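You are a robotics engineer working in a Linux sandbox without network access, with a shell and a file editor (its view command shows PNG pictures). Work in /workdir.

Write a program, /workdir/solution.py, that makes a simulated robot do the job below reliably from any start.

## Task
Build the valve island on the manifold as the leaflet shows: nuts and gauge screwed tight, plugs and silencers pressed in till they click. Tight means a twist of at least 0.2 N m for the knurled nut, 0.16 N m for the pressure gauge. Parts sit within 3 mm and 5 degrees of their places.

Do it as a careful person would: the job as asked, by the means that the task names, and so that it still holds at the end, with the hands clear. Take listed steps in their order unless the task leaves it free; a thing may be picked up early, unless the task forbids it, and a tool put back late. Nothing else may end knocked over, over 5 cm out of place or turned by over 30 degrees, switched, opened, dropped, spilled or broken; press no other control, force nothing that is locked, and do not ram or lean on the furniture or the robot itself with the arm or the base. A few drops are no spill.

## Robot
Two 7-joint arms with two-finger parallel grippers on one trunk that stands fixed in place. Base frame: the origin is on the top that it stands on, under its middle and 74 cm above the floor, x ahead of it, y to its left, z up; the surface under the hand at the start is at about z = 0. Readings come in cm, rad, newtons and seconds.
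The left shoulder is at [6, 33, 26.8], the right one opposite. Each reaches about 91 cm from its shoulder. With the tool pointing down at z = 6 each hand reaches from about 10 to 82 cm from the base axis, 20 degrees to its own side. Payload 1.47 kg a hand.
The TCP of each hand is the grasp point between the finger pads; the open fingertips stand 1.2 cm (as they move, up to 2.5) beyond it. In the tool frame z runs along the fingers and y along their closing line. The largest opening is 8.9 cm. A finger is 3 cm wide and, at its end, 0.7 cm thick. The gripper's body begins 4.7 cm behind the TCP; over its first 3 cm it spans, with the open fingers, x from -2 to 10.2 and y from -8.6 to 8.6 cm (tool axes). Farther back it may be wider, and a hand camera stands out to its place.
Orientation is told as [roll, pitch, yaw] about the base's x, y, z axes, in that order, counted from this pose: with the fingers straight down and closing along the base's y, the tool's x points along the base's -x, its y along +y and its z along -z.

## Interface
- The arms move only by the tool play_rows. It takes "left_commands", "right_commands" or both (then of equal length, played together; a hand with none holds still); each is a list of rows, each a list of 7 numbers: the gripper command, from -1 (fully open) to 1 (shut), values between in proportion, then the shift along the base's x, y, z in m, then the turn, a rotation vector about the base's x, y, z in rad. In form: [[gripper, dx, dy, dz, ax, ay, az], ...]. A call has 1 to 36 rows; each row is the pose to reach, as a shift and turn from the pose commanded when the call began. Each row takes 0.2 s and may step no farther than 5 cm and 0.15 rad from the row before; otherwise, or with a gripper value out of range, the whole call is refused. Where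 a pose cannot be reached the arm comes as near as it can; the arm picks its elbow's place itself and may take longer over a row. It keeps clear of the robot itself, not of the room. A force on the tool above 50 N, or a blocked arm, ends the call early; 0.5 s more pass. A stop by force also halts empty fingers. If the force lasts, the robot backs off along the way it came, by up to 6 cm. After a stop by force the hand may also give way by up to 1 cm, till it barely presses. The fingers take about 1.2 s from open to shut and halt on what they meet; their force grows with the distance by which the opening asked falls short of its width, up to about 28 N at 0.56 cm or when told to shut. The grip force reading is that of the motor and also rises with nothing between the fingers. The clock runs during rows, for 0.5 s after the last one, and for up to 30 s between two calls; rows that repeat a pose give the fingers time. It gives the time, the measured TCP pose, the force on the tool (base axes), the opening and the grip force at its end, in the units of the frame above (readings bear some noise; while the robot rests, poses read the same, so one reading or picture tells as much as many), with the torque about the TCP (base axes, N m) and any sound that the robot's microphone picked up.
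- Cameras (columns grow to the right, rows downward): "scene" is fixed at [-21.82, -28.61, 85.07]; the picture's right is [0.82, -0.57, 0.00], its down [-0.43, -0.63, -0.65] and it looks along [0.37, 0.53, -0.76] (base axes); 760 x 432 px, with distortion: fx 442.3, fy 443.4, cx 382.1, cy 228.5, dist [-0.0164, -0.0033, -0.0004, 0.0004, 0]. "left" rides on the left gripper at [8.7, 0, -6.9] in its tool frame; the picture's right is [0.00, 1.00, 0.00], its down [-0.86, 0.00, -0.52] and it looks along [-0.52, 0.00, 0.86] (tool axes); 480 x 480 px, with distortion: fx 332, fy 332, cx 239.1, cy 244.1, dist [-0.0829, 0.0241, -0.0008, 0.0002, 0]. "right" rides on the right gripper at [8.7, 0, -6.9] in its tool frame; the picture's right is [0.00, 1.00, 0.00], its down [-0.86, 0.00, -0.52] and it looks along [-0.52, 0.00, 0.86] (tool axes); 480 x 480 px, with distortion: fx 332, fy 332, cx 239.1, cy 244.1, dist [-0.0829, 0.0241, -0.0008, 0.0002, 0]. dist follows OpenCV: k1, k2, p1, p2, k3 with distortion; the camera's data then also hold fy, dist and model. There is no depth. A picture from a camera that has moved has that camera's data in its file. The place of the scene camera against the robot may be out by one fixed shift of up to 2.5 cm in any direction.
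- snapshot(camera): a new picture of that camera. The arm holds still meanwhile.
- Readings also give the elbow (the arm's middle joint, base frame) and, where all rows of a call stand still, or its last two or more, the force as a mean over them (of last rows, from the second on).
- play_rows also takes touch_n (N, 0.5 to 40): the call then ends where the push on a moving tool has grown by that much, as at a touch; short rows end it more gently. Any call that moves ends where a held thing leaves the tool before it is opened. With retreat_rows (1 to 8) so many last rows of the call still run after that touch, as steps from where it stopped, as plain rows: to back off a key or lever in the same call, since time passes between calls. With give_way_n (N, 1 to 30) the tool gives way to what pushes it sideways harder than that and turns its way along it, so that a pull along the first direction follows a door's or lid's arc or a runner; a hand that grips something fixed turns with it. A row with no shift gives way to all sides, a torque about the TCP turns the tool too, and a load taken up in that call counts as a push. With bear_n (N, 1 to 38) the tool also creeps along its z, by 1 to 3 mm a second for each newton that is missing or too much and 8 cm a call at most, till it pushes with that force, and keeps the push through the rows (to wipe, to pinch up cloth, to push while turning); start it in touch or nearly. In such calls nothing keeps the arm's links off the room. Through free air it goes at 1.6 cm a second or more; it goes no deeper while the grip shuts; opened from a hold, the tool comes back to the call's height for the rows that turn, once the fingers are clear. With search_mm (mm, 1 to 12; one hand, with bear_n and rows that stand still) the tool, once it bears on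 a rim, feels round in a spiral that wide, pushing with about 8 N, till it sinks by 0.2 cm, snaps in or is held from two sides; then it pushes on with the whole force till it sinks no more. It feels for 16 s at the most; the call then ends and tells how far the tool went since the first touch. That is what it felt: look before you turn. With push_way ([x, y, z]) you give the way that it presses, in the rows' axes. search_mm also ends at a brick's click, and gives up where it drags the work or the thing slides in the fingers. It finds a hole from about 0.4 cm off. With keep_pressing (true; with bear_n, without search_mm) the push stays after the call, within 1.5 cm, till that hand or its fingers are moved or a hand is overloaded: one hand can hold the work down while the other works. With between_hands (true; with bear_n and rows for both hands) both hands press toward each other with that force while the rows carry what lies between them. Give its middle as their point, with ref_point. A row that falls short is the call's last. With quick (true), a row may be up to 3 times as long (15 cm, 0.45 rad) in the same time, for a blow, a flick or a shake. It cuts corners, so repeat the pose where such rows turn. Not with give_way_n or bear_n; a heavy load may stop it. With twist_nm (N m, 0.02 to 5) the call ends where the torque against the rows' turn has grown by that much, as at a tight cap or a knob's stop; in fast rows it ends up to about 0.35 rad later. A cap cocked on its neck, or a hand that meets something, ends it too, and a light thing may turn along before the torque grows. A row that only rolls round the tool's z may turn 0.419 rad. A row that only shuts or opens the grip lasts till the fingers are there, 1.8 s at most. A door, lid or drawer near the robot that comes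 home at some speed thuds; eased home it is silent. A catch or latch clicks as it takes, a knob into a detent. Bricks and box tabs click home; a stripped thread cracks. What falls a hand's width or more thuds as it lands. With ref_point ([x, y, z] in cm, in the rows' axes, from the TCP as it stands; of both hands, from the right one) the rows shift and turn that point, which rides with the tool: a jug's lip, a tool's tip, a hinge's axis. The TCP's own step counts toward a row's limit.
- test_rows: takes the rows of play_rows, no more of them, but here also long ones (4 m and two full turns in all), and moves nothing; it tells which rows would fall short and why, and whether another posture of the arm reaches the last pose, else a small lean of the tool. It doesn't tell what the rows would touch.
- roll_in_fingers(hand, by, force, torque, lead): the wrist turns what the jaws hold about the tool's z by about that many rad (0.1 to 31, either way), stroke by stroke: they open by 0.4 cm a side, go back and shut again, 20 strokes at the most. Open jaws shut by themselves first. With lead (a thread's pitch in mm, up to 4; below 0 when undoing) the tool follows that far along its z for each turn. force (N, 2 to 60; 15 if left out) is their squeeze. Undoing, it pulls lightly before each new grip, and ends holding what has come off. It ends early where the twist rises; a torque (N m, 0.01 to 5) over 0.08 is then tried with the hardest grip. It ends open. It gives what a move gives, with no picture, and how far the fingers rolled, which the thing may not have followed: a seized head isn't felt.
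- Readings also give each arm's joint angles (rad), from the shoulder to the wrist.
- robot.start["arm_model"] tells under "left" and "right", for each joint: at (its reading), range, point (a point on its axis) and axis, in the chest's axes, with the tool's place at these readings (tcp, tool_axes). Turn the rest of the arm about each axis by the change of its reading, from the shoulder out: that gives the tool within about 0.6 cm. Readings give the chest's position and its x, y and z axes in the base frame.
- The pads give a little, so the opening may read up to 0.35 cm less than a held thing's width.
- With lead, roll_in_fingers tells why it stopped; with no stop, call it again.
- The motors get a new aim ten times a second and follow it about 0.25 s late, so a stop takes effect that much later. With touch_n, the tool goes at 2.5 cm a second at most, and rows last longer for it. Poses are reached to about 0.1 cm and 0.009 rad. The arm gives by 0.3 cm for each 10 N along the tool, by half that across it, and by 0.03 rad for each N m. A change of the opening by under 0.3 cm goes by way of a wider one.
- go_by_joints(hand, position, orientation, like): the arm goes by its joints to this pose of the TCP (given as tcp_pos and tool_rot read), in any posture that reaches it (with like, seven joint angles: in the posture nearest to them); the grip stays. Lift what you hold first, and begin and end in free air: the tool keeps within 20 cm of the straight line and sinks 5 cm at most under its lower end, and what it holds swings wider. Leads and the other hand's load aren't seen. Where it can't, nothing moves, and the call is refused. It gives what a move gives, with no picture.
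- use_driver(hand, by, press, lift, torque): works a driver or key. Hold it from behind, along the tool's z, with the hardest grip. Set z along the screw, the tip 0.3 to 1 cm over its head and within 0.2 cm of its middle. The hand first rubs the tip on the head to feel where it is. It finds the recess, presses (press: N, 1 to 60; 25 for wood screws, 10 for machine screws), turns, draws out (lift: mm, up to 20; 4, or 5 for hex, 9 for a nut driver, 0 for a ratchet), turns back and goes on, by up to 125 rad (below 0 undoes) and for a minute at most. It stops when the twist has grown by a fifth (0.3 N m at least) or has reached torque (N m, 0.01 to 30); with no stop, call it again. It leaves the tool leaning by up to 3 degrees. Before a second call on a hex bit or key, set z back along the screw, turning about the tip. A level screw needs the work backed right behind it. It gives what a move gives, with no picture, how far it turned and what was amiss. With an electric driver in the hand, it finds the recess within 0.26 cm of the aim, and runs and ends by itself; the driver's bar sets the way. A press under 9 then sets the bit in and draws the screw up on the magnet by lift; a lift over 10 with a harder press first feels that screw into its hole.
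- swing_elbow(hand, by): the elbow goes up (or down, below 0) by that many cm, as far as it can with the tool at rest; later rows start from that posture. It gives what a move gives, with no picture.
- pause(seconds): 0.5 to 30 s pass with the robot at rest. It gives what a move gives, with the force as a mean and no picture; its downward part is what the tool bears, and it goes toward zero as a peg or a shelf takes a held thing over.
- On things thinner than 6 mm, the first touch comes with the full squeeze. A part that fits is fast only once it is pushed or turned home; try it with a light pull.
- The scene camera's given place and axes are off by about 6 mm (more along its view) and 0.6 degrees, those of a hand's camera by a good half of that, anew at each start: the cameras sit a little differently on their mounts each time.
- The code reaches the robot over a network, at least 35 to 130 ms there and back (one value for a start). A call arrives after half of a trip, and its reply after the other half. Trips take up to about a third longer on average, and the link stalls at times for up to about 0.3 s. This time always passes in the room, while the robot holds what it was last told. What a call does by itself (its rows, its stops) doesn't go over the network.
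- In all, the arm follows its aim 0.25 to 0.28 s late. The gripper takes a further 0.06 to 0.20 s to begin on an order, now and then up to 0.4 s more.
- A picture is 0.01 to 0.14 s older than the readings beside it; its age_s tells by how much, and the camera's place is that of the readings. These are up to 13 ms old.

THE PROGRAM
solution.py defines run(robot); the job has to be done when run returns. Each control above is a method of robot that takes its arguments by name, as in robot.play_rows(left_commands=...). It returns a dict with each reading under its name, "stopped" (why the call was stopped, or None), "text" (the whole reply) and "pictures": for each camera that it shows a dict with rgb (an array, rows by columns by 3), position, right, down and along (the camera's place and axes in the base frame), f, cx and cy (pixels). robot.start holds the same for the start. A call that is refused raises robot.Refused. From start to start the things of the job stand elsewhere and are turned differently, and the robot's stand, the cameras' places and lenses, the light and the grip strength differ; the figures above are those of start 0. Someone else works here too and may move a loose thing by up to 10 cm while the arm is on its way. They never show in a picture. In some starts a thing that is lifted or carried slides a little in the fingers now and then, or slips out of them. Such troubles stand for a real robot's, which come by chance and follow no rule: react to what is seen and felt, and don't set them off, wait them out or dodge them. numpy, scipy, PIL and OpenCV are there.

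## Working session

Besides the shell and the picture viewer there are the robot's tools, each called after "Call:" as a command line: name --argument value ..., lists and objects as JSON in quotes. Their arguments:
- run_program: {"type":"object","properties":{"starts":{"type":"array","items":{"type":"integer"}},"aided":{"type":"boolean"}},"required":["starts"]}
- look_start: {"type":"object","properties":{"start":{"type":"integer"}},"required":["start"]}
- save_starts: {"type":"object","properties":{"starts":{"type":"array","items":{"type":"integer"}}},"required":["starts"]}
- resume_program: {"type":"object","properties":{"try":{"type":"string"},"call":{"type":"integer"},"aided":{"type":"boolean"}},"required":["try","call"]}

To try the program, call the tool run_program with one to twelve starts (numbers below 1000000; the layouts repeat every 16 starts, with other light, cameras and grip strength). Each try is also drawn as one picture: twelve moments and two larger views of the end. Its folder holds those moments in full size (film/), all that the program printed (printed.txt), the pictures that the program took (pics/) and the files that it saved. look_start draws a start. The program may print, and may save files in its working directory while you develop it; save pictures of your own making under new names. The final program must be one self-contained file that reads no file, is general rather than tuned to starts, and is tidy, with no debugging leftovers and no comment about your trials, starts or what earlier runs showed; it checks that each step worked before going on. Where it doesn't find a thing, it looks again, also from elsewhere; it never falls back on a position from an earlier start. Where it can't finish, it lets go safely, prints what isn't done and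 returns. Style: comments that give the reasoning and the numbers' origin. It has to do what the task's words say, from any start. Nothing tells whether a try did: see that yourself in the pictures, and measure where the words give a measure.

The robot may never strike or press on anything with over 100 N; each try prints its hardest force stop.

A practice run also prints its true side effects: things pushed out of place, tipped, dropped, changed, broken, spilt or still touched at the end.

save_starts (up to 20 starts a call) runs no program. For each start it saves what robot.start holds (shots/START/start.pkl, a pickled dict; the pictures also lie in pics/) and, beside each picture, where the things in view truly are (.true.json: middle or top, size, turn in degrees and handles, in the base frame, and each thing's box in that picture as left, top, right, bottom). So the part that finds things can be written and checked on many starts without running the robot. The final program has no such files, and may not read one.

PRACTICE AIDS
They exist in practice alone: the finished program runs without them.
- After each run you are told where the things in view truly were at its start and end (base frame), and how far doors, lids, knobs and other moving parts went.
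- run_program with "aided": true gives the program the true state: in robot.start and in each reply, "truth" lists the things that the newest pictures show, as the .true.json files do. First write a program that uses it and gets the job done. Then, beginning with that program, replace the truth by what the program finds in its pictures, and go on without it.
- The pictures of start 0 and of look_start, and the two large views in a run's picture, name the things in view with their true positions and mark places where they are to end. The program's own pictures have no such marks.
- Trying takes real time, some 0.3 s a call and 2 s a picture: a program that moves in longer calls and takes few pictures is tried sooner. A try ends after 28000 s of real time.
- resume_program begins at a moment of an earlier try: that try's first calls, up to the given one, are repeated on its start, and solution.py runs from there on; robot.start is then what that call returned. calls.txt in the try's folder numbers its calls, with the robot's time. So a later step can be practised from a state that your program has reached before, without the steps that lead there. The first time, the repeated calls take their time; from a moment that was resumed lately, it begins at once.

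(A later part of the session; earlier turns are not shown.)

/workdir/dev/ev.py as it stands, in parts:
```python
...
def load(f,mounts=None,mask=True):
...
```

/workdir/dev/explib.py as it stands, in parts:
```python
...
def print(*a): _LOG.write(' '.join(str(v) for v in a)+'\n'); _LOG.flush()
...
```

```bash
cd /workdir/dev; cat src/36_manifold* src/38_edges* src/39_match* src/40_room*
```

```text
# --------------------------------------------------------------------------------------
# Finding the manifold, which also serves to calibrate the hand cameras
# --------------------------------------------------------------------------------------
PORT_POINTS = np.array([(x, y, MANIFOLD_TOP) for x, y in PORTS])
END_HOLES = np.array([(x, y, MANIFOLD_TOP) for x, y in SILENCER_HOLES + [GAUGE_HOLE]])


def dark_spots(picture):
    """Middles of the round, port-sized dark spots at the height of the manifold's top.

    Also gives a function that tells how much darker than its surroundings a point is.
    """
    above = picture.eye[2] - MANIFOLD_TOP
    step = above / 560  # somewhat finer than the picture's own pixels
    middle = picture.on_level(picture.centre, MANIFOLD_TOP)[:2]
    pixels, points = picture.level_view(middle - 0.8 * above, middle + 0.8 * above, MANIFOLD_TOP, step)
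    grey = cv2.GaussianBlur(sample(picture.rgb, pixels).mean(2, dtype=np.float32), (0, 0), 1.2)
    disc = cv2.getStructuringElement(cv2.MORPH_ELLIPSE, (int(1.4 / step) | 1,) * 2)
    darkness = 1 - grey / np.maximum(cv2.morphologyEx(grey, cv2.MORPH_CLOSE, disc), 10)
    darkest = cv2.dilate(darkness, disc)
    spots = ((darkness > 0.6 * darkest) & (darkest > 0.25)).astype(np.uint8)
    _, labels, stats, _ = cv2.connectedComponentsWithStats(spots)
    shown, found = picture.shows(pixels), []
    for label, (left, top, width, height, area) in enumerate(stats):
        if 0.15 < area * step ** 2 < 1.3:
            window = np.s_[max(top - 2, 0):top + height + 2, max(left - 2, 0):left + width + 2]
            inside = points[window][labels[window] == label].astype(float)
            narrow, wide = np.sqrt(np.linalg.eigvalsh(np.cov(inside[:, :2].T)))
            full = area * step ** 2 > 0.96 * 4 * math.pi * narrow * wide  # as full as an ellipse
            if wide < 1.15 * narrow + 0.003 * above / 10 and full and shown[window].all():
                found.append(inside.mean(0))
    darkness[~shown] = 0
    return (np.array(found).reshape(-1, 3),
            lambda at: sample(darkness, (at - points[0, 0])[:, 1::-1] / step))


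def find_ports(picture):
    """The manifold's pose, those of its ports that the picture shows and their pixels; or None."""
    spots, darkness = dark_spots(picture)
    tree, best = cKDTree(spots), (0, None)
    apart = np.linalg.norm(spots[:, None] - spots, axis=-1)
    for a, b in np.argwhere(np.abs(apart - (STATIONS[0] - STATIONS[1])) < 0.3):
        along = spots[a] - spots[b]
        for x, y in PORTS[:9]:  # if a is this port, b is the same one of the next station
            pose = flat(*spots[a, :2], 0, math.atan2(-along[0], along[1])) @ shift((-x, -y, 0))
            for limit in (0.55, 0.3):
                off, nearest = tree.query(apply(pose, PORT_POINTS))
                near = off < limit
                if near.sum() < 6:
                    break
                pose = flat_fit(PORT_POINTS[near], spots[nearest[near]])
            else:
                # Dowels and studs pass for ports, so the holes at the ends have to fix the pattern.
                ends = (darkness(apply(pose, END_HOLES)) > 0.15).sum()
                score = (darkness(apply(pose, PORT_POINTS)) > 0.15).sum() + 3 * ends
                if ends and score > best[0]:
                    best = (score, (pose, PORT_POINTS[near], picture.project(spots[nearest[near]])))
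    return best[1] if best[0] >= 12 else None


def flat_fit(own, seen):
    """The upright pose that takes some points nearest to where they were seen."""
    a, b = ((points - points.mean(0)) @ (1, 1j, 0) for points in (own, seen))
    spin = turn(Z, np.angle(np.vdot(a, b)))
    return shift(seen.mean(0) - apply(spin, own.mean(0))) @ spin


def calibrate(manifold, mounts, sightings):
    """Fits the manifold's pose and the cameras' mounts to (hand's name, picture, ports, pixels).

    The tool's readings are exact but the cameras sit some mm off, so pictures from differently
    turned hands only agree with the right mounts. Returns both, and the misfit in pixels.
    """
    def unpack(values):
        changes = values[3:].reshape(-1, 6)
        return (manifold @ flat(values[0], values[1], 0, values[2]),
                {name: mount @ shift(change[:3]) @ turn_by(change[3:] / 50)
                 for (name, mount), change in zip(mounts.items(), changes)})

    def misfit(values):
        pose, fitted = unpack(values)
        errors = [0.2 * values[3:]]  # a weak pull toward the mounts as given
        for name, picture, ports, pixels in sightings:
            picture.pose = picture.tool @ fitted[name]
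            errors.append((picture.project(apply(pose, ports)) - pixels).ravel())
        return np.concatenate(errors)

    values = least_squares(misfit, np.zeros(3 + 6 * len(mounts)), loss="soft_l1", f_scale=0.3).x
    return *unpack(values), 1.48 * np.median(np.abs(misfit(values)))


# --------------------------------------------------------------------------------------
# Fitting a shape's edges to pictures, which gives its pose to a fraction of a pixel
# --------------------------------------------------------------------------------------
ON_LEVEL = np.diag([1.0, 1.0, 0, 0, 0, 0.3])[[0, 1, 5]]  # what a thing at rest is free to do


def find_edges(picture, points, runs, reach):
    """Seeks the clearest edge within `reach` pixels across each point of a model's edge.

    Returns the directions searched, how far off the edges are, and how clear (0 to 1).
    """
    pixels = picture.project(points)
    along = unit(picture.project(points + 0.01 * runs) - pixels)
    across = along[:, ::-1] * (1, -1)
    steps = np.arange(-reach - 1.5, reach + 1.6, 0.5)
    line = pixels[:, None] + steps[:, None] * across[:, None]
    colours = sum(sample(picture.tones, line + side * along[:, None]) for side in (-1.2, 0, 1.2)) / 3
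    slope = np.linalg.norm(colours[:, 4:] - colours[:, :-4], axis=-1)
    before, here, after, steps = slope[:, :-2], slope[:, 1:-1], slope[:, 2:], steps[3:-3]
    peaks = (here >= before) & (here > after)
    merit = peaks * np.sqrt(here) * np.exp(-0.5 * (steps / reach) ** 2)
    best = np.arange(len(points)), merit.argmax(1)
    bend = np.maximum(2 * here[best] - before[best] - after[best], 1e-6)
    offsets = steps[best[1]] + 0.25 * np.clip((after[best] - before[best]) / bend, -1, 1)
    return across, offsets, peaks[best] * np.clip((here[best] - 0.04) / 0.16, 0, 1)


def fit_edges(shape, pose, pictures, freedom=ON_LEVEL, reaches=(4, 3, 2, 1.5, 1.5)):
    """Moves a pose till the shape's edges lie on the pictures' edges.

    Each row of `freedom` is a likely shift and turn (base axes, about the shape's middle).
    Returns the pose and the share of the edges that the pictures confirm.
    """
    total, support = np.zeros(len(freedom)), 0.0
    for reach in reaches:
        middle, rows = apply(pose, shape.middle), []
        for picture in pictures:
            points, runs, lengths = shape.edges(pose, picture)
            if len(points):
                across, offsets, clear = find_edges(picture, points, runs, reach)
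                motions = freedom[:, None, :3] + np.cross(freedom[:, None, 3:], points - middle)
                flows = (picture.project(points + 0.01 * motions) - picture.project(points)) / 0.01
                spans = np.linalg.norm(picture.project(points + lengths[:, None] * runs)
                                       - picture.project(points), axis=1)
                rows.append(((flows * across).sum(-1).T, offsets, clear, spans))
        if not rows:
            return pose, 0.0
        rates, offsets, clear, spans = (np.concatenate(column) for column in zip(*rows))
        step = np.zeros(len(freedom))
        for tolerance in reach * np.array([0.7, 0.45, 0.3, 0.3]):
            misfit = offsets - rates @ step
            # Errors are shared along an edge: 10 pixels of it count as one reading.
            weights = clear * spans / 10 / (1 + (misfit / tolerance) ** 2) ** 2 / 0.4 ** 2
            step = np.linalg.solve(rates.T @ (weights[:, None] * rates) + np.eye(len(freedom)),
                                   rates.T @ (weights * offsets) - total)
        total += step
        change = step @ freedom
        pose = shift(change[:3]) @ turn_about(middle, change[3:]) @ pose
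        support = np.average(clear * (np.abs(offsets - rates @ step) < 0.9), weights=spans + 1e-9)
    return pose, support


# --------------------------------------------------------------------------------------
# Recognising things by their colours
# --------------------------------------------------------------------------------------
class Evidence:
    """By how much each material explains each pixel better than what is expected there."""

    def __init__(self, picture, expected):
        self.picture = picture
        self.known = known = (expected != UNKNOWN) & (picture.clear > 0)
        present = np.take_along_axis(picture.costs, np.where(known, expected, 0)[..., None], 2)
        # No pixel counts for more than 4 either way: glare and shade spoil some of them.
        present = np.minimum(present, picture.costs.min(-1, keepdims=True) + 4)
        self.gains = np.maximum(present - picture.costs, -4) * known[..., None]

    def cut_out(self, point, radius, scale):
        """The gains round a point, scaled; and the pixel at that cut-out's corner."""
        half = math.ceil(radius * self.picture.scale_at(point) * scale)
        corner = self.picture.project(point) - half / scale
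        size = round((2 * half + 1) / scale)
        left, top = np.clip(np.round(corner + 0.5 - 0.5 / scale), -size, 480).astype(int)
        window = np.zeros((size, size, len(MATERIALS)), np.float32)
        inside = self.gains[max(top, 0):max(top + size, 0), max(left, 0):max(left + size, 0)]
        window[max(-top, 0):, max(-left, 0):][:inside.shape[0], :inside.shape[1]] = inside
        layers = [cv2.resize(window[..., i:i + 4], (2 * half + 1,) * 2, interpolation=cv2.INTER_AREA)
                  for i in range(0, len(MATERIALS), 4)]
        return np.dstack(layers), corner

    def score(self, shape, pose):
        """What a shape at a pose gains in all (times cm2) and per pixel, and the share in view."""
        picture = self.picture
        canvas = np.zeros_like(picture.clear)
        shape.paint(canvas, pose, picture, 1 + np.arange(len(shape.prisms)))
        rows, columns = np.nonzero((canvas > 0) & self.known)
        prisms = canvas[rows, columns] - 1
        gains = self.gains[rows, columns, shape.materials[prisms]]
        density = picture.scale_at(apply(pose, shape.middle))
        # Small marks tell one end from the other, so they count more once they show sharply.
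        marks = (gains - self.gains[rows, columns, shape.materials[0]]) @ shape.marks[prisms]
        whole = cv2.contourArea(cv2.convexHull(picture.project(apply(pose, shape.corners)).astype(np.float32)))
        return ((gains.sum() + np.clip(density / 4 - 1, 0, 3) * marks) / density ** 2,
                gains.sum() / max(len(rows), 1), min(len(rows) / max(0.85 * whole, 1), 1.0))

    def match(self, shape, poses, pixel, reach):
        """Slides each of some poses on its level, within `reach` cm of where it shows at a pixel.

        Returns (score, pose) for the best place of each.
        """
        picture = self.picture
        middles = apply(poses, shape.middle)
        aims = np.array([picture.on_level(pixel, height) for height in middles[:, 2]])
        poses, density = shift(aims - middles) @ poses, picture.scale_at(aims[0])
        scale = min(1.0, 16 / (shape.radius * density))  # 32 pixels across tell enough
        gains, corner = self.cut_out(aims[0], 1.5 * shape.radius + reach, scale)
        size, steps = len(gains), math.ceil(reach * density * scale)
        slides = np.mgrid[-steps:steps + 1, -steps:steps + 1].reshape(2, -1).T
        jumps = (slides @ (size, 1)) * len(MATERIALS)
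        found = []
        for pose, aim in zip(poses, aims):
            canvas = np.full((size - 2 * steps,) * 2, UNKNOWN, np.uint8)
            shape.paint(canvas, pose, picture, shape.materials, corner + steps / scale, scale)
            rows, columns = np.nonzero(canvas != UNKNOWN)
            index = ((rows + steps) * size + columns + steps) * len(MATERIALS) + canvas[rows, columns]
            scores = gains.ravel()[jumps[:, None] + index].sum(1)
            there = picture.on_level(pixel + slides[scores.argmax(), ::-1] / scale, aim[2])
            found.append((scores.max() / (scale * density) ** 2, shift(there - aim) @ pose))
        return found

    def guesses(self, pixel, levels, kinds):
        """Rough (score, kind, pose) of the parts that may show round a pixel, the best first."""
        there = self.picture.on_level(pixel, levels[0] + 1.5)
        density, found = self.picture.scale_at(there), []
        for kind in kinds:
            # Skip a kind whose own colours could not make a good match, or the best, here.
            shape = kind.shape
            scale = min(1.0, 8 / (shape.radius * density))
            gains = np.maximum(self.cut_out(there, 1.3 * shape.radius, scale)[0], 0) / (scale * density) ** 2
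            bound = min(gains[..., shape.materials].max(-1).sum(),
                        np.minimum(gains.sum((0, 1)), 4 * shape.areas).sum())
            if bound < max([0.6 * shape.radius ** 2] + [0.7 * guess[0] for guess in found]):
                continue
            for level, poses in itertools.product(levels, kind.guesses):
                matches = self.match(shape, shift((0, 0, level)) @ poses, pixel, 0.5 * shape.radius + 0.3)
                scores = np.array([score for score, _ in matches])
                peaks = np.flatnonzero((scores >= np.roll(scores, 1)) & (scores >= np.roll(scores, -1)))
                # Parts are mostly upright, so those guesses go to the front.
                favour = 1.25 if poses is kind.guesses[0] else 1.0
                found += [(favour * scores[i], kind, matches[i][1])
                          for i in peaks[np.argsort(-scores[peaks])[:3]]]
        return sorted(found, key=lambda guess: -guess[0])

    def judge(self, kind, pose):
        """Fits a guess to the edges. Returns its merit, and the part if it is good enough."""
        picture, shape = self.picture, kind.shape
        middle = apply(pose, shape.middle)
        density = picture.scale_at(middle)
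        if shape.radius > 3:  # the ends of a long part are too far off for the edges to catch
            poses = np.array([turn_about(middle, yaw * Z) @ pose for yaw in (-0.1, -0.05, 0, 0.05, 0.1)])
            pose = max(self.match(shape, poses, picture.project(middle), 0.6), key=lambda m: m[0])[1]
        reach = max(2.0, 0.3 * density)
        pose, support = fit_edges(shape, pose, [picture], reaches=(reach, 0.7 * reach, 2, 1.5, 1.5))
        total, mean, share = self.score(shape, pose)
        # Being upright settles the near ties of coarse pictures.
        merit = total + 2 * shape.edges(pose, picture)[2].sum() * (support - 0.22)
        merit *= 1 + 1.5 * (tilt_of(pose) < 0.01) / density
        log('      guess', kind.name, log_pose(pose), 'total', total, 'mean', mean, 'share', share, 'sup', support, 'merit', merit) if _VERBOSE else None  #DBG
        if share < 0.5 or support < 0.38 or mean * support < 0.6 * kind.contrast:
            return merit, None
        part = Part(kind, pose, density * share ** 3 * min(support / 0.6, 1) ** 2)
        part.quality = (mean, share, support)  #DBG
        return merit, part

    def identify(self, pixel, levels, kinds=KINDS, expected=None):
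        """The part that best explains what shows round a pixel, lying on one of these levels."""
        guesses = self.guesses(pixel, levels, kinds)
        tries = [(kind, pose) for score, kind, pose in guesses[:10] if score > 0.6 * guesses[0][0]]
        if expected is not None:
            tries.append((expected.kind, expected.pose))
        return max([(0.0, None)] + [self.judge(*guess) for guess in tries], key=lambda found: found[0])[1]

    def surprises(self, pixel_size):
        """Pixels at the middles of the patches that the room does not explain, largest first."""
        odd = (self.gains[..., MATERIAL["metal"]:].max(-1) > 2.5).astype(np.uint8)
        disc = cv2.getStructuringElement(cv2.MORPH_ELLIPSE, (max(3, int(0.6 / pixel_size) | 1),) * 2)
        _, _, stats, middles = cv2.connectedComponentsWithStats(cv2.morphologyEx(odd, cv2.MORPH_OPEN, disc))
        areas = stats[1:, cv2.CC_STAT_AREA] * pixel_size ** 2
        return [middles[1 + i] for i in np.argsort(-areas) if areas[i] > 1.1]


def find_fixture(shape, yaws, evidences):
    """The pose of a large thing on the table that the pictures together support best."""
    def total(pose):
        return sum(evidence.score(shape, pose)[0] for evidence in evidences)

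    candidates = []
    for evidence in evidences:
        likeness = cv2.blur(evidence.gains[..., shape.materials[-1]], (61, 61))
        pixel = np.array(np.unravel_index(likeness.argmax(), likeness.shape)[::-1], float)
        if likeness.max() > 0.5:
            for reach in (0.7 * shape.radius, 0.2 * shape.radius):
                pose = max(evidence.match(shape, turn(Z, yaws), pixel, reach), key=lambda m: m[0])[1]
                pixel = evidence.picture.project(apply(pose, shape.middle))
            candidates.append(pose)
    if not candidates:
        return None
    pose = max(candidates, key=total)
    best = total(pose)
    for step in (4, 2, 1, 1):  # the perspective shifts with the place, so climb in all pictures
        for change in itertools.chain(*[np.vstack([np.eye(3), -np.eye(3)]) * step] * 3):
            trial = pose @ flat(change[0], change[1], 0, change[2] / shape.radius)
            if total(trial) > best:
                pose, best = trial, total(trial)
    pictures = [evidence.picture for evidence in evidences]
    pose, support = fit_edges(shape, pose, pictures, reaches=(8, 5, 3, 2, 2))
    log('   fixture support', support, 'total', total(pose) / len(evidences), [np.array(e.score(shape, pose)[1:]) for e in evidences])  #DBG
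    return pose if support > 0.2 else None


# --------------------------------------------------------------------------------------
# What is known of the room
# --------------------------------------------------------------------------------------
MAP_LOW, MAP_HIGH = np.array([-8, -110]), np.array([110, 110])  # the map has cells of 1 cm


class Room:
    """The table, the fixed things on it and the parts, as the pictures have shown them."""

    def __init__(self, right_limit):
        self.bare = np.zeros(MAP_HIGH - MAP_LOW, bool)  # cells seen to be table
        self.low, self.high = np.array([0.0, -40.0]), np.array([62.0, 40.0])  # round the arms' feet
        self.right_limit = right_limit
        self.manifold = self.plate = self.leaflet = None
        self.parts = []

    def on_table(self, points, margin=0.0):
        return ((points[..., :2] > self.low + margin) & (points[..., :2] < self.high - margin)).all(-1)

    def map_table(self, picture):
        """Widens the known table by what a picture shows of it."""
        pixels, _ = picture.level_view(MAP_LOW, MAP_HIGH, 0, 1)
        like = (np.abs(picture.colours) < (0.5, 0.06, 0.035)).all(-1).astype(np.uint8)
        cells = (sample(like, np.round(pixels)) > 0) & picture.shows(pixels)
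        self.bare |= ndimage.binary_opening(cells, np.ones((5, 5)))
        # The floor has the table's colour, so take the edge that several lines across agree on.
        for axis, lines in enumerate((self.bare.T, self.bare)):
            lines = lines[lines.sum(1) > 15]
            if len(lines):
                first, last = lines.argmax(1), lines.shape[1] - 1 - lines[:, ::-1].argmax(1)
                self.low[axis] = min(self.low[axis], MAP_LOW[axis] + np.percentile(first, 35))
                self.high[axis] = max(self.high[axis], MAP_LOW[axis] + np.percentile(last, 65))

    def solids(self, without=()):
        """What the arms have to keep clear of. Walls may stand at the far and the right edge."""
        solids = FIXED_BODY + [
            Solid.between((-99, -200, -9), (200, 200, 0), 0.12),
            Solid.between((self.high[0], -200, 0), (200, 200, 200), 1.0),
            Solid.between((-99, -200, 0), (200, min(self.right_limit, self.low[1]), 200), 0.0)]
        if self.leaflet is None:  # the tallest thing, 26 cm, may still be anywhere
            return solids + [Solid.between((20, -200, 0), (200, 200, 28), 0.0),
                             Solid.between((-99, -200, 0), (20, 200, 12), 0.0)]
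        solids += [Solid.between((0, -21.3, 0), (8, 21.3, 30.2), 0.7, self.leaflet @ CARD),
                   Solid.between((8, -21.3, 0), (19.3, 21.3, 14), 0.7, self.leaflet),
                   Solid.between((0, -21.3, 0), (19.3, 21.3, 0.2), 0.7, self.leaflet)]
        if self.plate is not None:  # pins stand 0.6 cm out of it
            solids.append(Solid.between((-9.5, -10.5, 0), (9.5, 10.5, PLATE_TOP + 0.55), 0.12, self.plate))
        if self.manifold is not None:
            solids += [Solid.between((-5.2, -18, 0), (5.2, 17.6, MANIFOLD_TOP), 0.12, self.manifold),
                       Solid.between((-1.9, -20.4, 0), (1.9, 20, 1.1), 0.15, self.manifold)]
            solids += [Solid.between((STUD_X - 0.4, y - 0.4, 0), (STUD_X + 0.4, y + 0.4, STUD_TOP), 0.15,
                                     self.manifold, cylinder=True) for y in STATIONS]
        return solids + [part.solid() for part in self.parts if part not in without]

    def expected(self, picture, parts=(), hidden=()):
        """The material that each pixel should show with these parts; unknown on hidden fixtures."""
        canvas = np.where(self.on_table(picture.ground(), 1.5), MATERIAL["table"], UNKNOWN)
        canvas = canvas.astype(np.uint8).repeat(4, 0).repeat(4, 1)
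        for shape, pose in ((LEAFLET_SHAPE, self.leaflet), (PLATE_SHAPE, self.plate),
                            (MANIFOLD_SHAPE, self.manifold)):
            if pose is not None:
                values = [UNKNOWN] * len(shape.prisms) if shape in hidden else shape.materials
                shape.paint(canvas, pose, picture, values)
        for part in parts:  # with a rim of 3 pixels for its blur and the error of its pose
            cover = np.zeros_like(canvas)
            part.kind.shape.paint(cover, part.pose, picture, [1] * len(part.kind.shape.prisms))
            canvas[cv2.dilate(cover, np.ones((7, 7))) > 0] = UNKNOWN
        return canvas

    def evidence(self, picture, without=()):
        """Evidence for parts other than the known ones, or for those left out."""
        parts = [part for part in self.parts if part not in without]
        return Evidence(picture, self.expected(picture, parts, (LEAFLET_SHAPE, MANIFOLD_SHAPE)))

    def levels(self, picture, pixel):
        """The heights on which something that shows at a pixel may lie."""
        if self.plate is None:
            return [0.0]
        inside = -np.max(np.abs(apply(inverse(self.plate), picture.on_level(pixel, 3.0))[:2]) - (9.5, 10.5))
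        return [PLATE_TOP] * bool(inside > -1.5) + [0.0] * bool(inside < 2.0)

    def fits_in(self, part, without=None):
        """Whether a part would lie clear of the fixed things and the other parts."""
        inner = part.middle + 0.6 * (apply(part.pose, part.kind.shape.corners) - part.middle)
        inner[:, 2] = part.middle[2]
        return all((solid.distance(inner) + solid.gap).min() > 0 for solid in self.solids([without])
                   if solid.half[2] < 50)

    def observe(self, picture, afresh=()):
        """Brings the loose parts up to date with a picture: any of them may have been moved."""
        for part in [part for part in self.parts if not part.fitted]:
            pixel, density = picture.project(part.middle), picture.scale_at(part.middle)
            if np.abs(pixel - picture.centre).max() > 240:
                continue
            evidence = self.evidence(picture, [part])
            _, mean, share = evidence.score(part.kind.shape, part.pose)
            doubtful = (share > 0.6 and mean < part.kind.contrast
                        and fit_edges(part.kind.shape, part.pose, [picture])[1] < 0.45)
            if share > 0.6 and (part in afresh or doubtful or density * share ** 3 > 1.3 * part.sharpness):
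                found = evidence.identify(pixel, self.levels(picture, pixel), expected=part)
                if found is not None and found.kind is part.kind and self.fits_in(found, part):
                    part.pose, part.sharpness = found.pose, found.sharpness
                    part.quality = found.quality  #DBG
                elif doubtful or found is not None and found.sharpness > part.sharpness:
                    log('   gone', part.kind.name, part.middle, mean, share, found and found.kind.name)  #DBG
                    self.parts.remove(part)

        tried, evidence = [], self.evidence(picture)
        size = 1 / picture.scale_at(picture.on_level(picture.centre, 2.0))
        while len(tried) < 30:
            pixel = next((pixel for pixel in evidence.surprises(size)
                          if all(np.linalg.norm(pixel - other) * size > 1.0 for other in tried)), None)
            if pixel is None:
                break
            tried.append(pixel)
            found = evidence.identify(pixel, self.levels(picture, pixel))
            if found is not None and self.fits_in(found):
                log('   new', found.kind.name, found.middle, log_pose(found.pose)[-22:], np.array(found.quality), found.sharpness)  #DBG
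                self.parts.append(found)
                evidence = self.evidence(picture)
```

```bash
cd /workdir/dev; cat src/50_motion* src/60_survey*; cat c2.py; cat build.py; cat fake.py
```

```text
# --------------------------------------------------------------------------------------
# Moving
# --------------------------------------------------------------------------------------
TRAVEL_GAP = 0.8  # kept on top of each solid's own gap where the arm goes fast
NO_LOAD = np.zeros((0, 4))
CAMERA_DOWN = 0.54  # the tool's pitch at which its camera looks straight down


def effort(change):
    """Rough cost of a change of the joint angles, in rad of the large joints."""
    return np.linalg.norm(change * (1, 1, 1, 1, 0.6, 0.6, 0.4), axis=-1)


class Hand:
    """One arm with its gripper and camera."""

    def __init__(self, cell, name):
        self.cell, self.name = cell, name
        start = cell.robot.start
        self.arm = Kinematics(start, name)
        self.aim = self.pose  # the pose last commanded, which rows count from
        self.asked = self.opening  # the opening last commanded
        self.load = NO_LOAD  # balls that fill what the hand holds, in the tool's frame
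        self.mount = inverse(self.pose) @ camera_pose(start["pictures"][name])
        self.table_colour = None
        self.parked = False

    def reading(self, key):
        return self.cell.reply[f"{self.name}_{key}"]

    @property
    def pose(self):
        return tool_pose(self.reading("tcp_pos"), *self.reading("tool_rot"))

    @property
    def joints(self):
        return np.array(self.reading("joint angles"))

    @property
    def opening(self):
        return float(np.clip(self.reading("opening"), 0, FULL_OPENING))

    @property
    def force(self):
        return np.array(self.cell.reply.get(f"{self.name}_mean force", self.reading("ft_force")))

    @property
    def other(self):
        return next(hand for hand in self.cell.hands if hand is not self)

    def balls(self, opening=None):
        return np.vstack([hand_balls(round(self.opening if opening is None else opening, 1)),
                          self.load])

    def surroundings(self, without=(), other_joints=None):
        """Everything that this arm has to keep clear of."""
        joints = self.other.joints if other_joints is None else other_joints
        return self.cell.room.solids(without) + self.other.arm.solids(joints)

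    # ---- rows ----

    def play(self, steps, **options):
        """Plays (opening, pose) steps as rows. Returns why the call stopped early, or None."""
        rows = []
        for opening, pose in steps:
            by, spin = difference(pose, self.aim)
            rows.append([float(v) for v in (1 - 2 * opening / FULL_OPENING, *by / 100, *spin)])
        begin, self.parked = self.aim, False
        reply = self.cell.take(self.cell.robot.play_rows(**{f"{self.name}_commands": rows}, **options))
        stopped = reply["stopped"]
        row = re.search(r"row (\d+)", stopped or "")
        self.rows_done = min(int(row.group(1)), len(steps)) if row else len(steps)
        self.asked, end = steps[self.rows_done - 1]
        if stopped and "on the row's line" in stopped:
            way = unit(end[:3, 3] - begin[:3, 3])
            self.aim = moved(end, way * (way @ (self.pose[:3, 3] - end[:3, 3])))
        elif stopped or "out of reach" in reply["text"]:
            self.aim, stopped = self.pose, stopped or "out of reach"
        else:
            self.aim = end
        log_reply(self, 'rows%d %s' % (len(rows), options or ''))  #DBG
        return stopped

    def line(self, goal, opening=None, step=2.5, rest=0, **options):
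        """Goes straight to a pose, by `step` cm a row at the most, then rests for some rows."""
        opening = self.asked if opening is None else opening
        by, spin = difference(goal, self.aim)
        count = max(1, min(36 - rest, math.ceil(np.linalg.norm(by) / step)),
                    math.ceil(np.linalg.norm(spin) / 0.13))
        poses = [moved(self.aim, by * part, spin * part) for part in np.arange(1, count + 1) / count]
        return self.play([(opening, pose) for pose in poses + poses[-1:] * rest], **options)

    def nudge(self, by, **options):
        return self.line(moved(self.aim, by), **options)

    def grip(self, opening):
        """Opens or shuts the fingers. A row that does nothing else lasts till they are there."""
        self.play([(min(opening, FULL_OPENING), self.aim)] * 2)

    def settle(self, goal):
        """Takes up the 0.1 to 0.2 cm by which the joints stick short of a pose in free air.

        They move in steps of about 0.06 cm at the tool, so less than that is left alone.
        """
        for _ in range(3):
            by, spin = difference(goal, self.pose)
            if np.linalg.norm(by[:2]) < 0.06 and np.linalg.norm(spin) < 0.006:
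                break
            self.line(moved(self.aim, 0.75 * by, 0.75 * spin), rest=1)

    # ---- travel by the joints ----

    def slack(self, joints, solids, balls):
        """Least clearance of the links and of these balls on the tool, for sets of joint angles."""
        centres = apply(self.arm.forward(joints), balls[:, :3])
        return np.minimum(self.arm.clearance(joints, solids), clearance(centres, balls[:, 3], solids))

    def leg_is_clear(self, begin, end, solids):
        """Whether the joints can go evenly from one set of angles to another."""
        # 60 cm is about the longest lever: no point moves more than 1.2 cm between samples.
        count = math.ceil(np.abs(end - begin) @ (60, 60, 40, 45, 30, 30, 10) / 1.2 / 1.5) + 2
        slack = self.slack(np.linspace(begin, end, count), solids, self.balls())
        # An end that lies in a tight place may be left or reached, but not by a tighter one.
        ramp = 0.05 * np.arange(count)
        need = np.minimum(np.minimum(slack[0] + ramp, slack[-1] + ramp[::-1]) - 0.15, TRAVEL_GAP)
        return bool((slack >= need).all())

    @staticmethod
    def tucked(base_angle, roll=0.0, shoulder=-0.62, third=0.0):
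        """Joint angles with the arm drawn in and the hand pointing down from about 41 cm."""
        elbow = 1.5 - 0.92 * shoulder
        return np.array([base_angle - third, shoulder, third, elbow, 0, math.pi - shoulder - elbow, roll])

    def route(self, goal, solids):
        """The quickest clear way to the goal: straight, or by way of higher or drawn-in postures.

        Legs are only checked once they lie on the quickest way that is left.
        """
        begin = self.joints
        ends, vias = np.array([begin, goal]), []
        for joints in ends:
            raised = shift([(0, 0, 5), (0, 0, 11), (0, 0, 22)]) @ self.arm.forward(joints)
            found, valid = self.arm.solve(raised, seed=joints)
            vias += list(found[valid])
        bearings = ends[:, 0] + 0.7 * ends[:, 2]
        for part, shoulder, third in itertools.product((0, 0.5, 1), (-0.62, -0.1), (0, 0.6, -0.6)):
            weights = (1 - part, part)
            vias.append(self.tucked(bearings @ weights, ends[:, 6] @ weights, shoulder, third))
        vias = np.array(vias + [self.tucked(0.0)])
        inside = ((vias > self.arm.limits[:, 0]) & (vias < self.arm.limits[:, 1])).all(1)
        nodes = np.vstack([ends, vias[inside & (self.slack(vias, solids, self.balls()) > TRAVEL_GAP)]])
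        costs, clear = 0.7 + effort(nodes[:, None] - nodes), set()
        for _ in range(200):
            before = csgraph.dijkstra(costs, indices=1, return_predecessors=True)[1]
            if before[0] < 0:
                break
            path = [0]
            while path[-1] != 1:
                path.append(before[path[-1]])
            for a, b in zip(path, path[1:]):
                if (a, b) not in clear and not self.leg_is_clear(nodes[a], nodes[b], solids):
                    costs[a, b] = costs[b, a] = np.inf
                    break
                clear.add((a, b))
            else:
                return nodes[path]
        return None

    def travel(self, goal):
        """Goes through free air to these joint angles."""
        path = self.route(goal, self.surroundings())
        if path is None:
            raise Trouble(f"the {self.name} arm finds no clear way")
        self.parked = False
        for begin, end in zip(path, path[1:]):
            for joints in self.pieces(begin, end):
                self.go(joints)

    def pieces(self, begin, end):
        """Cuts a leg till each piece is one that go_by_joints takes as it is.

        It would seek another way for a tool that strays 20 cm from the line or sinks by 5 cm.
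        """
        way = self.arm.forward(np.linspace(begin, end, 9))[:, :3, 3]
        stray = np.linalg.norm(way - np.linspace(way[0], way[-1], 9), axis=1).max()
        if stray < 14 and way[:, 2].min() > min(way[0, 2], way[-1, 2]) - 3:
            return [end]
        middle = (begin + end) / 2
        return self.pieces(begin, middle) + self.pieces(middle, end)

    def go(self, joints):
        pose = self.arm.forward(joints)[0]
        angles = Rotation.from_matrix((pose @ FINGERS_DOWN)[:3, :3]).as_euler("xyz")
        try:
            reply = self.cell.take(self.cell.robot.go_by_joints(
                hand=self.name, position=pose[:3, 3].tolist(), orientation=angles.tolist(),
                like=joints.tolist()))
        except self.cell.robot.Refused as refusal:
            raise Trouble(f"the {self.name} arm was refused its way: {refusal}") from None
        self.aim = self.pose if reply["stopped"] else pose
        log_reply(self, 'go dq %.2f' % np.abs(self.joints - joints).max())  #DBG
        if reply["stopped"]:
            raise Trouble(f"the {self.name} arm stopped on its way: {reply['stopped']}")

    def parking_place(self):
        """Joint angles out of the other arm's way: drawn in and as far outward as there is room."""
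        places = np.array([self.tucked(angle) for angle in (-1.1, -0.8, -0.4, 0.0)])
        room = self.slack(places, self.cell.room.solids(), hand_balls(FULL_OPENING))
        return places[np.argmax(room > TRAVEL_GAP) if (room > TRAVEL_GAP).any() else -1]

    def park(self):
        if not self.parked:
            self.travel(self.parking_place())
            self.parked = True

    def reach_any(self, goals, costs):
        """Travels to the cheapest of some poses that it can get to, and tells which that is."""
        solids, options = self.surroundings(), []
        for rank, posture in enumerate(POSTURES):
            joints, valid = self.arm.solve(goals, posture)
            index = np.flatnonzero(valid)
            if len(index):
                slack = self.slack(joints[index], solids, self.balls())
                total = costs[index] + 0.5 * min(rank, 2) + effort(joints[index] - self.joints)
                options += [(cost + 0.3 * (AMPLE - room), i, joints[i])
                            for cost, room, i in zip(total, slack, index) if room > TRAVEL_GAP]
        for _, i, joints in sorted(options, key=lambda option: option[0])[:6]:
            if self.route(joints, solids) is not None:
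                self.travel(joints)
                return i
        raise Trouble(f"the {self.name} arm can't get there")

    # ---- the camera ----

    def view(self, point, distance, leans=(0, 0.25, -0.25, 0.5, -0.5), unlike=(), why=""):
        """Pictures a point from some distance, with the camera as upright as there is room for.

        It turns the camera away from how it was turned for the pictures in `unlike`.
        """
        self.other.park()
        goals, costs = [], []
        for lean, yaw in itertools.product(leans, np.arange(16) * math.pi / 8):
            tool = tool_pose((0, 0, 0), pitch=CAMERA_DOWN + lean, yaw=yaw)
            goals.append(moved(tool, point - apply(tool @ self.mount, (0, 0, distance))))
            alike = max([0] + [tool[:3, 1] @ picture.tool[:3, 1] for picture in unlike])
            costs.append(5 * abs(lean - leans[0]) + 5 * alike)
        self.reach_any(np.array(goals), np.array(costs))
        return self.look(why)

    def look(self, why=""):
        """A picture from where the hand is, with the robot masked and the colours balanced."""
        reply = self.cell.robot.snapshot(camera=self.name)
        picture = Picture(reply["pictures"][self.name], self.pose, self.mount)
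        log_picture(self.cell, self.name, reply, why, picture)  #DBG
        self.hide_robot(picture)
        self.balance(picture)
        return picture

    def balance(self, picture):
        room = self.cell.room
        self.table_colour = picture.balance(room.expected(picture, room.parts), self.table_colour)

    def hide_robot(self, picture):
        picture.hide(np.vstack([MAST_BALLS, FOOT_BALLS]))
        for hand in self.cell.hands:
            arm, balls = hand.arm, hand.balls()
            links = np.column_stack([arm.centres(hand.joints[None])[0], arm.ball[:, 3] + 0.3])
            picture.hide(links[arm.ball_link < (6 if hand is self else 9)])
            picture.hide(np.column_stack([apply(hand.pose, balls[:, :3]), balls[:, 3] + 0.08]))


# --------------------------------------------------------------------------------------
# Looking round
# --------------------------------------------------------------------------------------
# From 52 cm a camera takes in 70 cm of the table, so these points (for the left hand; mirrored
# for the right one) cover all that the arms reach, most of it twice.
LOOKOUTS = np.array([(38, 22, 0), (34, 58, 0), (20, 8, 0)], float)
OVERVIEW_HEIGHT = 52.0


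class Cell:
    """The robot with its two hands, and the room round it."""

    def __init__(self, robot):
        self.robot, self.reply = robot, robot.start
        self.hands = self.left, self.right = Hand(self, "left"), Hand(self, "right")
        # A wall may stand close on the right: count on no more room there than the arm takes
        # now, or takes when it is drawn in (13.5 cm from its foot).
        arm = self.right.arm
        taken = (arm.centres(self.right.joints[None])[0, :, 1] - arm.ball[:, 3]).min()
        self.room = Room(min(taken, arm.foot[1] - 13.5))
        self.sweeps = 0

    def take(self, reply):
        self.reply = reply
        return reply

    def sweep(self):
        """Pictures the whole table, each time from other places. Yields (hand, picture)."""
        stray = np.array([math.sin(2.4 * self.sweeps), math.sin(1.7 * self.sweeps), 0]) * 11
        self.sweeps += 1
        for hand in sorted(self.hands, key=lambda hand: (hand.parked, hand.arm.side)):
            for lookout in LOOKOUTS * (1, hand.arm.side, 1):
                try:
                    picture = hand.view(lookout + stray, OVERVIEW_HEIGHT, why="over")
                except Trouble:
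                    log('no view', traceback.format_exc()[-150:])  #DBG
                    continue
                self.room.map_table(picture)
                yield hand, picture

    def survey(self):
        """Finds the table, the fixed things and the parts, and calibrates the cameras."""
        room = self.room
        for hand in self.hands:
            if hand.pose[2, 3] < 34:  # up over whatever may stand about
                hand.nudge((0, 0, 35 - hand.pose[2, 3]), touch_n=8)
        for hand in sorted(self.hands, key=lambda hand: -hand.pose[1, 3] * hand.arm.side):
            hand.park()

        views, sightings = [], []
        for _ in range(3):
            for hand, picture in self.sweep():
                views.append((hand, picture))
                sightings += self.sighting(hand, picture)
            if sightings:
                self.calibrate(sightings, views)
                self.find_fixtures(views)
            if all(pose is not None for pose in (room.manifold, room.plate, room.leaflet)):
                break
        if room.manifold is None or room.leaflet is None:
            raise Trouble("the manifold or the leaflet is not to be seen")

        for hand in sorted(self.hands, key=lambda hand: hand.parked):
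            good = []
            for attempt in range(7):
                point = apply(room.manifold, (0, 3 * (-1) ** attempt, MANIFOLD_TOP))
                picture = hand.view(point, 27 + 2 * attempt, unlike=good, why="cal")
                views.append((hand, picture))
                for sighting in self.sighting(hand, picture):
                    if agree(sighting[0], room.manifold):
                        sightings.append(sighting)
                        good.append(picture)
                if len(good) == 3:
                    break
        if self.calibrate(sightings, views) > 0.4:
            raise Trouble("the pictures of the manifold do not agree")
        self.find_fixtures(views)
        for hand, picture in views:
            hand.balance(picture)
            room.observe(picture)

    @staticmethod
    def sighting(hand, picture):
        found = find_ports(picture)
        log('   ports', None if found is None else (len(found[1]), log_pose(found[0])))  #DBG
        return [] if found is None else [(found[0], (hand.name, picture, *found[1:]))]

    def calibrate(self, sightings, views):
        """Settles the manifold's pose and the cameras' mounts on the sightings that agree."""
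        groups = [[other for other in sightings if agree(pose, other[0])] for pose, _ in sightings]
        group = max(groups, key=lambda group: sum(len(ports) for _, (_, _, ports, _) in group))
        self.room.manifold, mounts, misfit = calibrate(
            group[-1][0], {hand.name: hand.mount for hand in self.hands}, [seen for _, seen in group])
        for hand in self.hands:
            hand.mount = mounts[hand.name]
        for hand, picture in views:
            picture.pose = picture.tool @ hand.mount
        log('calibrated', len(group), 'of', len(sightings), log_pose(self.room.manifold), 'misfit', misfit, [h.mount[:3, 3] for h in self.hands])  #DBG
        return misfit

    def find_fixtures(self, views):
        room, pictures = self.room, [picture for _, picture in views]
        # The leaflet faces the robot to be read; the plate is the same either way round.
        for name, shape, yaws in (("leaflet", LEAFLET_SHAPE, np.arange(-0.8, 0.81, 0.1)),
                                  ("plate", PLATE_SHAPE, np.arange(0, math.pi, 0.13))):
            pose = getattr(room, name)
            if pose is None:
                pose = find_fixture(shape, yaws, [room.evidence(picture) for picture in pictures])
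            else:
                pose = fit_edges(shape, pose, pictures)[0]
            setattr(room, name, pose)
            log(name, None if pose is None else log_pose(pose))  #DBG


def agree(pose, other):
    """Whether two poses are as near as cameras that sit up to 1 cm off would see one thing."""
    by, spin = difference(pose, other)
    return np.linalg.norm(by) < 2.0 and np.linalg.norm(spin) < 0.06


def run(robot):
    try: run0(robot)
    except Exception: log(traceback.format_exc())
def run0(robot):
    pickle.dump(dict(robot.start),open('start.pkl','wb'))
    c=Cell(robot); R=c.room; truth=[]; found=[]
    def obs(P,afresh=()):
        for t in P.truth or []:
            if t['size'][1]<10 and abs(t['centre'][1])<80 and not any(np.linalg.norm(np.subtract(u['centre'],t['centre']))<0.5 for u in truth): truth.append(t)
        ev=R.evidence(P); size=1/P.scale_at(P.on_level(P.centre,2.0))
        for px in ev.surprises(size): found.append(P.on_level(px,2.5))
    R.observe=obs
    c.survey(); pickle.dump((R.manifold,R.plate,R.leaflet,R.low,R.high,R.right_limit,{h.name:h.mount for h in c.hands}),open('room.pkl','wb'))
    T=[(np.array(t['centre']),t['name'].split()[-1],t['tilt']) for t in truth]
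    for p in found:
        q=apply(inverse(R.leaflet),p)
        if all(np.linalg.norm(p[:2]-u[0][:2])>4 for u in T) and not(q[0]>-1 and abs(q[1])<25) and sum(np.linalg.norm(p-f)<1.2 for f in found)>=2: T.append((p,'other',9))
    log('targets',len(T),[t[1] for t in T])
    rng=np.random.default_rng(int(abs(R.leaflet[0,3])*1000))
    for h in sorted(c.hands,key=lambda h:h.parked):
        h.grip(5.0)
        for p,name,tilt in sorted([t for t in T if t[0][1]*h.arm.side>0],key=lambda t:t[0][1])[:17]:
            try:
                P=h.view(p,18,leans=[(-0.54,-0.25,0),(-0.54,-0.25,0),(-0.54,0,0.3),(0,-0.25,-0.54),(-0.8,-0.54,0)][rng.integers(5)],why=name)
                if tilt>2 or name=='gauge': h.view(p,16,leans=(-0.9,-0.54,0),unlike=[P],why=name+'2')
            except Trouble as t: log('no view',name,p,t)
    for h in c.hands: h.park()
import sys,glob,re,os
# build.py [final] [extra script] [-x prefix ...]
args=sys.argv[1:]; final='final' in args
parts=sorted(glob.glob('/workdir/dev/src/*.py'))
upto=[a for a in args if a.isdigit()]
if upto: parts=[p for p in parts if int(os.path.basename(p)[:2])<=int(upto[0])]
if final: parts=[p for p in parts if 'debug' not in p]
src=''.join(open(p).read() for p in parts+[a for a in args if a.endswith('.py')])
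if final: src=''.join(l for l in src.splitlines(True) if '#DBG' not in l)
out='/workdir/dev/lib.py' if 'lib' in args else '/workdir/solution.py'
open(out,'w').write(src.rstrip()+'\n'); compile(src,out,'exec'); print(out,src.count('\n'),'lines')
# a kinematic stand-in for the robot: no physics, blank pictures. For checking plans offline.
import pickle,numpy as np,copy
class Refused(Exception): pass
class Fake:
    Refused=Refused
    def __init__(s,lib,start):
        s.l=lib; s.start=start; s.r={k:v for k,v in start.items()}; s.K={n:lib.Kinematics(start,n) for n in('left','right')}; s.r['stopped']=None; s.r['text']=''
    def _set(s,h,q,T):
        s.r=dict(s.r); s.r[h+'_joint angles']=list(q); s.r[h+'_tcp_pos']=T[:3,3].copy(); s.r[h+'_tool_rot']=s.l.Rotation.from_matrix((T@s.l.FINGERS_DOWN)[:3,:3]).as_euler('xyz'); s.r['time']+=1
    def go_by_joints(s,hand,position,orientation,like):
        s._set(hand,np.array(like),s.l.tool_pose(position,*orientation)); return s.r
    def play_rows(s,**k):
        for h in('left','right'):
            if h+'_commands' in k:
                row=np.array(k[h+'_commands'][-1]); T=s.l.moved(s.l.tool_pose(s.r[h+'_tcp_pos'],*s.r[h+'_tool_rot']),row[1:4]*100,row[4:])
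                q,v=s.K[h].solve(T[None],seed=np.array(s.r[h+'_joint angles'])); s._set(h,q[0],T); s.r[h+'_opening']=(1-row[0])/2*8.9
        return s.r
    def snapshot(s,camera): return {'pictures':s.start['pictures']}
```

View /workdir/start0/pics/000_scene.png

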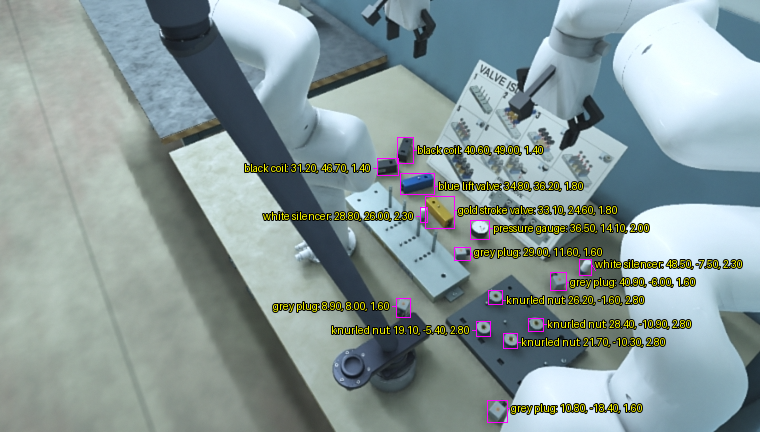

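```bash
cd /workdir/dev; cat ev.py; ls ../runs; ls ../runs/017_start39 | head -30; python - <<'E'
import pickle,numpy as np
np.set_printoptions(precision=1,suppress=True,linewidth=200)
L=pickle.load(open('layouts.pkl','rb'))
print(type(L),len(L))
x=L[0] if not isinstance(L,dict) else L[list(L)[0]]
print(type(x)); print(str(x)[:1500])
E
```

```text
# helpers for offline evaluation
import sys,glob,pickle,time,os; sys.path.insert(0,'/workdir/dev')
from lib import *
import lib
lib._LOG[0]=open('/tmp/ev_log.txt','w')
class Stub: pass
_cells={}
def cell_for(f):
    dd=os.path.dirname(f)
    if dd not in _cells:
        c=Stub(); c.robot=Stub(); c.robot.start=c.reply=pickle.load(open(dd+'/start.pkl','rb')); c.hands=[Hand(c,'left'),Hand(c,'right')]; _cells[dd]=c
    return _cells[dd]
def load(f,mounts=None,mask=True):
    d=pickle.load(open(f,'rb')); p=dict(d['pic']); p['rgb']=cv2.imdecode(p['rgb'],1); h=d['cam']
    if h=='scene': P=Picture(p,camera_pose(p),np.eye(4))
    else:
        tool=tool_pose(d[h+'_tcp_pos'],*d[h+'_tool_rot'])
        P=Picture(p,tool,inverse(tool)@d['pose'] if mounts is None else mounts[h])
        if mask:
            c=cell_for(f); c.reply=d
            for hd,l in zip(c.hands,d.get('load',[NO_LOAD]*2)): hd.load=l
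            c.hands[h=='right'].hide_robot(P)
    P.d=d; P.hand=h; P.truth=d['truth']; P.f=f; return P
def save(name,ims,cols=None,scale=1):
    ims=[cv2.resize(i,None,fx=scale,fy=scale,interpolation=cv2.INTER_CUBIC if scale>1 else cv2.INTER_AREA) if scale!=1 else i for i in ims]
    ims=[np.dstack([i]*3) if i.ndim==2 else i for i in ims]; cols=cols or len(ims)
    H=max(i.shape[0] for i in ims);W=max(i.shape[1] for i in ims)
    ims=[cv2.copyMakeBorder(i,0,H-i.shape[0],0,W-i.shape[1],0) for i in ims]
    while len(ims)%cols: ims.append(ims[0]*0)
    cv2.imwrite(name,np.vstack([np.hstack(ims[i:i+cols]) for i in range(0,len(ims),cols)])[...,::-1])
def load_old(f):
    d=pickle.load(open(f,'rb')); h=d['cam']; tool=tool_pose(d[h+'_tcp_pos'],*d[h+'_tool_rot'])
    v=np.array({'left':[0.009,-0.054,-0.135,-0.003,0.005,-0.003],'right':[0.447,0.196,0.67,-0.005,-0.002,0.001]}[h])
    m=frame((0,1,0),unit((-.856,0,-.517)),unit((-.517,0,.856)),(8.65,0,-6.93))@shift(v[:3])@turn_by(v[3:])
    P=Picture(d['pictures'][h],tool,m); P.d=d; P.hand=h; P.truth=d.get('truth'); P.f=f; return P
def overlay(P,shape,pose,size=300,span=None,colour=(255,0,255),gain=1.0,txt=None):
    mid=apply(pose,shape.middle); c=P.project(mid); half=span or 1.1*shape.radius*P.focal[0]/np.linalg.norm(mid-P.eye); s=size/2/half
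    M=np.array([[s,0,size/2-s*c[0]],[0,s,size/2-s*c[1]]]); im=cv2.warpAffine(P.rgb,M,(size,size),flags=cv2.INTER_CUBIC)
    if gain!=1: im=(255*(im/255.)**(1/gain)).astype(np.uint8)
    pts=shape.edges(pose,P)[0]
    if len(pts):
        for q in P.project(pts)@M[:,:2].T+M[:,2]: cv2.circle(im,tuple(np.round(q*8).astype(int)),5,colour,-1,cv2.LINE_AA,3)
    if txt: cv2.putText(im,txt,(2,12),0,0.42,(255,255,0),1)
    return im
def kind_of(t):
    for k in KINDS:
        w=k.name.split()
        if all(x in t['name'] for x in w): return k
def compare(parts,truth):
    out=[]; used=set()
    for t in truth:
        k=kind_of(t)
        if k is None: continue
        near=sorted(parts,key=lambda p:np.linalg.norm(p.middle[:2]-t['centre'][:2]))[:1]
        if not near or np.linalg.norm(near[0].middle[:2]-t['centre'][:2])>2: out.append('MISS %s %s'%(k.name,t['centre'])); continue
        p=near[0]; used.add(id(p)); e=p.middle-t['centre']; dy=math.degrees(wrap(yaw_of(p.pose)-math.radians(t['yaw']+90)))
        bad=p.kind is not k or abs(math.degrees(tilt_of(p.pose))-t['tilt'])>10 or (not k.round and t['tilt']<2 and abs(dy)>10) or np.abs(e).max()>0.6
        if bad: out.append('BAD %s as %s e%s dyaw %.0f tilt %.0f/%d'%(k.name,p.kind.name,e,dy,math.degrees(tilt_of(p.pose)),t['tilt']))
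    return out+['extra %s %s t%.0f'%(p.kind.name,p.middle,math.degrees(tilt_of(p.pose))) for p in parts if id(p) not in used]
def all_truth(Ps):
    out=[]
    for P in Ps:
        for t in P.truth:
            if not any(u['name']==t['name'] and np.linalg.norm(np.subtract(u['centre'],t['centre']))<0.5 for u in out): out.append(t)
    return out
DIRS=sorted(glob.glob('/workdir/runs/01[67]_start*'))
def room_of(d):
    R=Room(-46.5); R.manifold,R.plate,R.leaflet,R.low,R.high,R.right_limit,mounts=pickle.load(open(d+'/room.pkl','rb'))
    if os.path.exists(d+'/fix.pkl'): R.plate,R.leaflet=pickle.load(open(d+'/fix.pkl','rb'))
    R.low=np.array([-8,R.manifold[1,3]-65]); R.high=R.manifold[:2,3]+(47.5,65); return R,mounts
def pics_of(d,pat='p*.pkl'):
    R,mounts=room_of(d); last={}; out=[]
    for f in sorted(glob.glob(d+'/p*.pkl')):
        import fnmatch
        want=any(fnmatch.fnmatch(os.path.basename(f),p) for p in pat.split(','))
        if not want and (len(last)==2 or 'over' not in f): continue
        P=load(f,mounts); last[P.hand]=P.balance(R.expected(P),last.get(P.hand))
        if want: out.append(P)
    return R,out
def aim_of(P,d=18): return apply(P.pose,(0,0,d))
def true_pose(t):
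    k=kind_of(t); T=flat(0,0,0,math.radians(t['yaw']+90)); m=apply(T,k.shape.middle); lvl=2.0 if t['centre'][2]-k.shape.middle[2]>1 else 0.0
    return k,shift((t['centre'][0]-m[0],t['centre'][1]-m[1],lvl))@T
002_start0
003_start0
004_start0
004_start1
004_start5
004_start7
005_start10
006_start10
007_start10
008_start10
009_start10
010_start10
011_start10
012_start10
013_start10
014_start16
014_start17
014_start18
014_start19
014_start20
014_start21
014_start22
014_start23
015_start16
015_start17
015_start18
015_start19
015_start20
015_start21
015_start22
015_start23
015_start24
015_start25
015_start26
015_start27
016_start28
016_start29
016_start30
016_start31
016_start32
016_start33
016_start34
016_start35
017_start36
017_start37
017_start38
017_start39
017_start40
017_start41
017_start42
017_start43
calls.txt
film
film.png
fix.pkl
log.txt
p000_over.pkl
p001_over.pkl
p002_over.pkl
p003_over.pkl
p004_over.pkl
p005_over.pkl
p006_cal.pkl
p007_cal.pkl
p008_cal.pkl
p009_cal.pkl
p010_cal.pkl
p011_cal.pkl
p012_plug.pkl
p013_plug2.pkl
p014_plug.pkl
p015_nut.pkl
p016_plug.pkl
p017_nut.pkl
p018_nut.pkl
p019_silencer.pkl
p020_other.pkl
p021_other2.pkl
p022_plug.pkl
p023_other.pkl
p024_other2.pkl
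<class 'dict'> 16
<class 'list'>
[{'name': 'blue lift valve', 'centre': [34.8, 36.2, 1.8], 'size': [2.6, 8.9, 3.5], 'yaw': -104.0, 'tilt': 0, 'foot_top_z': [0.0, 3.5], 'box': [140, 68, 176, 151]}, {'name': 'black coil', 'centre': [31.2, 46.7, 1.4], 'size': [2.8, 7.6, 2.8], 'yaw': 67.0, 'tilt': 0, 'foot_top_z': [0.0, 2.8], 'box': [223, 34, 273, 114]}, {'name': 'gold stroke valve', 'centre': [33.1, 24.6, 1.8], 'size': [2.6, 8.9, 3.5], 'yaw': -4.0, 'tilt': 0, 'foot_top_z': [0.0, 3.5], 'box': [17, 79, 102, 113]}, {'name': 'black coil', 'centre': [40.6, 49.0, 1.4], 'size': [2.8, 7.6, 2.8], 'yaw': -51.0, 'tilt': 0, 'foot_top_z': [0.0, 2.8], 'box': [237, 124, 292, 190]}, {'name': 'black coil', 'centre': [28.0, 65.0, 1.4], 'size': [2.8, 7.6, 2.8], 'yaw': 53.0, 'tilt': 0, 'foot_top_z': [0.0, 2.8], 'box': [373, 3, 458, 87]}, {'name': 'knurled nut', 'centre': [26.2, -1.6, 2.8], 'size': [2.6, 2.6, 1.6], 'yaw': -76.0, 'tilt': 0, 'foot_top_z': [2.0, 3.6]}, {'name': 'grey plug', 'centre': [8.9, 8.0, 1.6], 'size': [2.2, 3.5, 3.2], 'yaw': -60.0, 'tilt': 0, 'foot_top_z': [0.0, 3.2]}, {'name': 'knurled nut', 'centre': [19.1, -5.4, 2.8], 'size': [2.6, 2.6, 1.6], 'yaw': -67.0, 'tilt': 0, 'foot_top_z': [2.0, 3.6]}, {'name': 'grey plug', 'centre': [10.8, -18.4, 1.6], 'size': [2.2, 3.5, 3.2], 'yaw': 100.0, 'tilt': 0, 'foot_top_z': [0.0, 3.2]}, {'name': 'knurled nut', 'centre': [21.7, -10.3, 2.8], 'size': [2.6, 2.6, 1.6], 'yaw': -104.0, 'tilt': 0, 'foot_top_z': [2.0, 3.6]}, {'name': 'grey plug', 'centre': [29.0, 11.6, 1.6], 'size': 
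```

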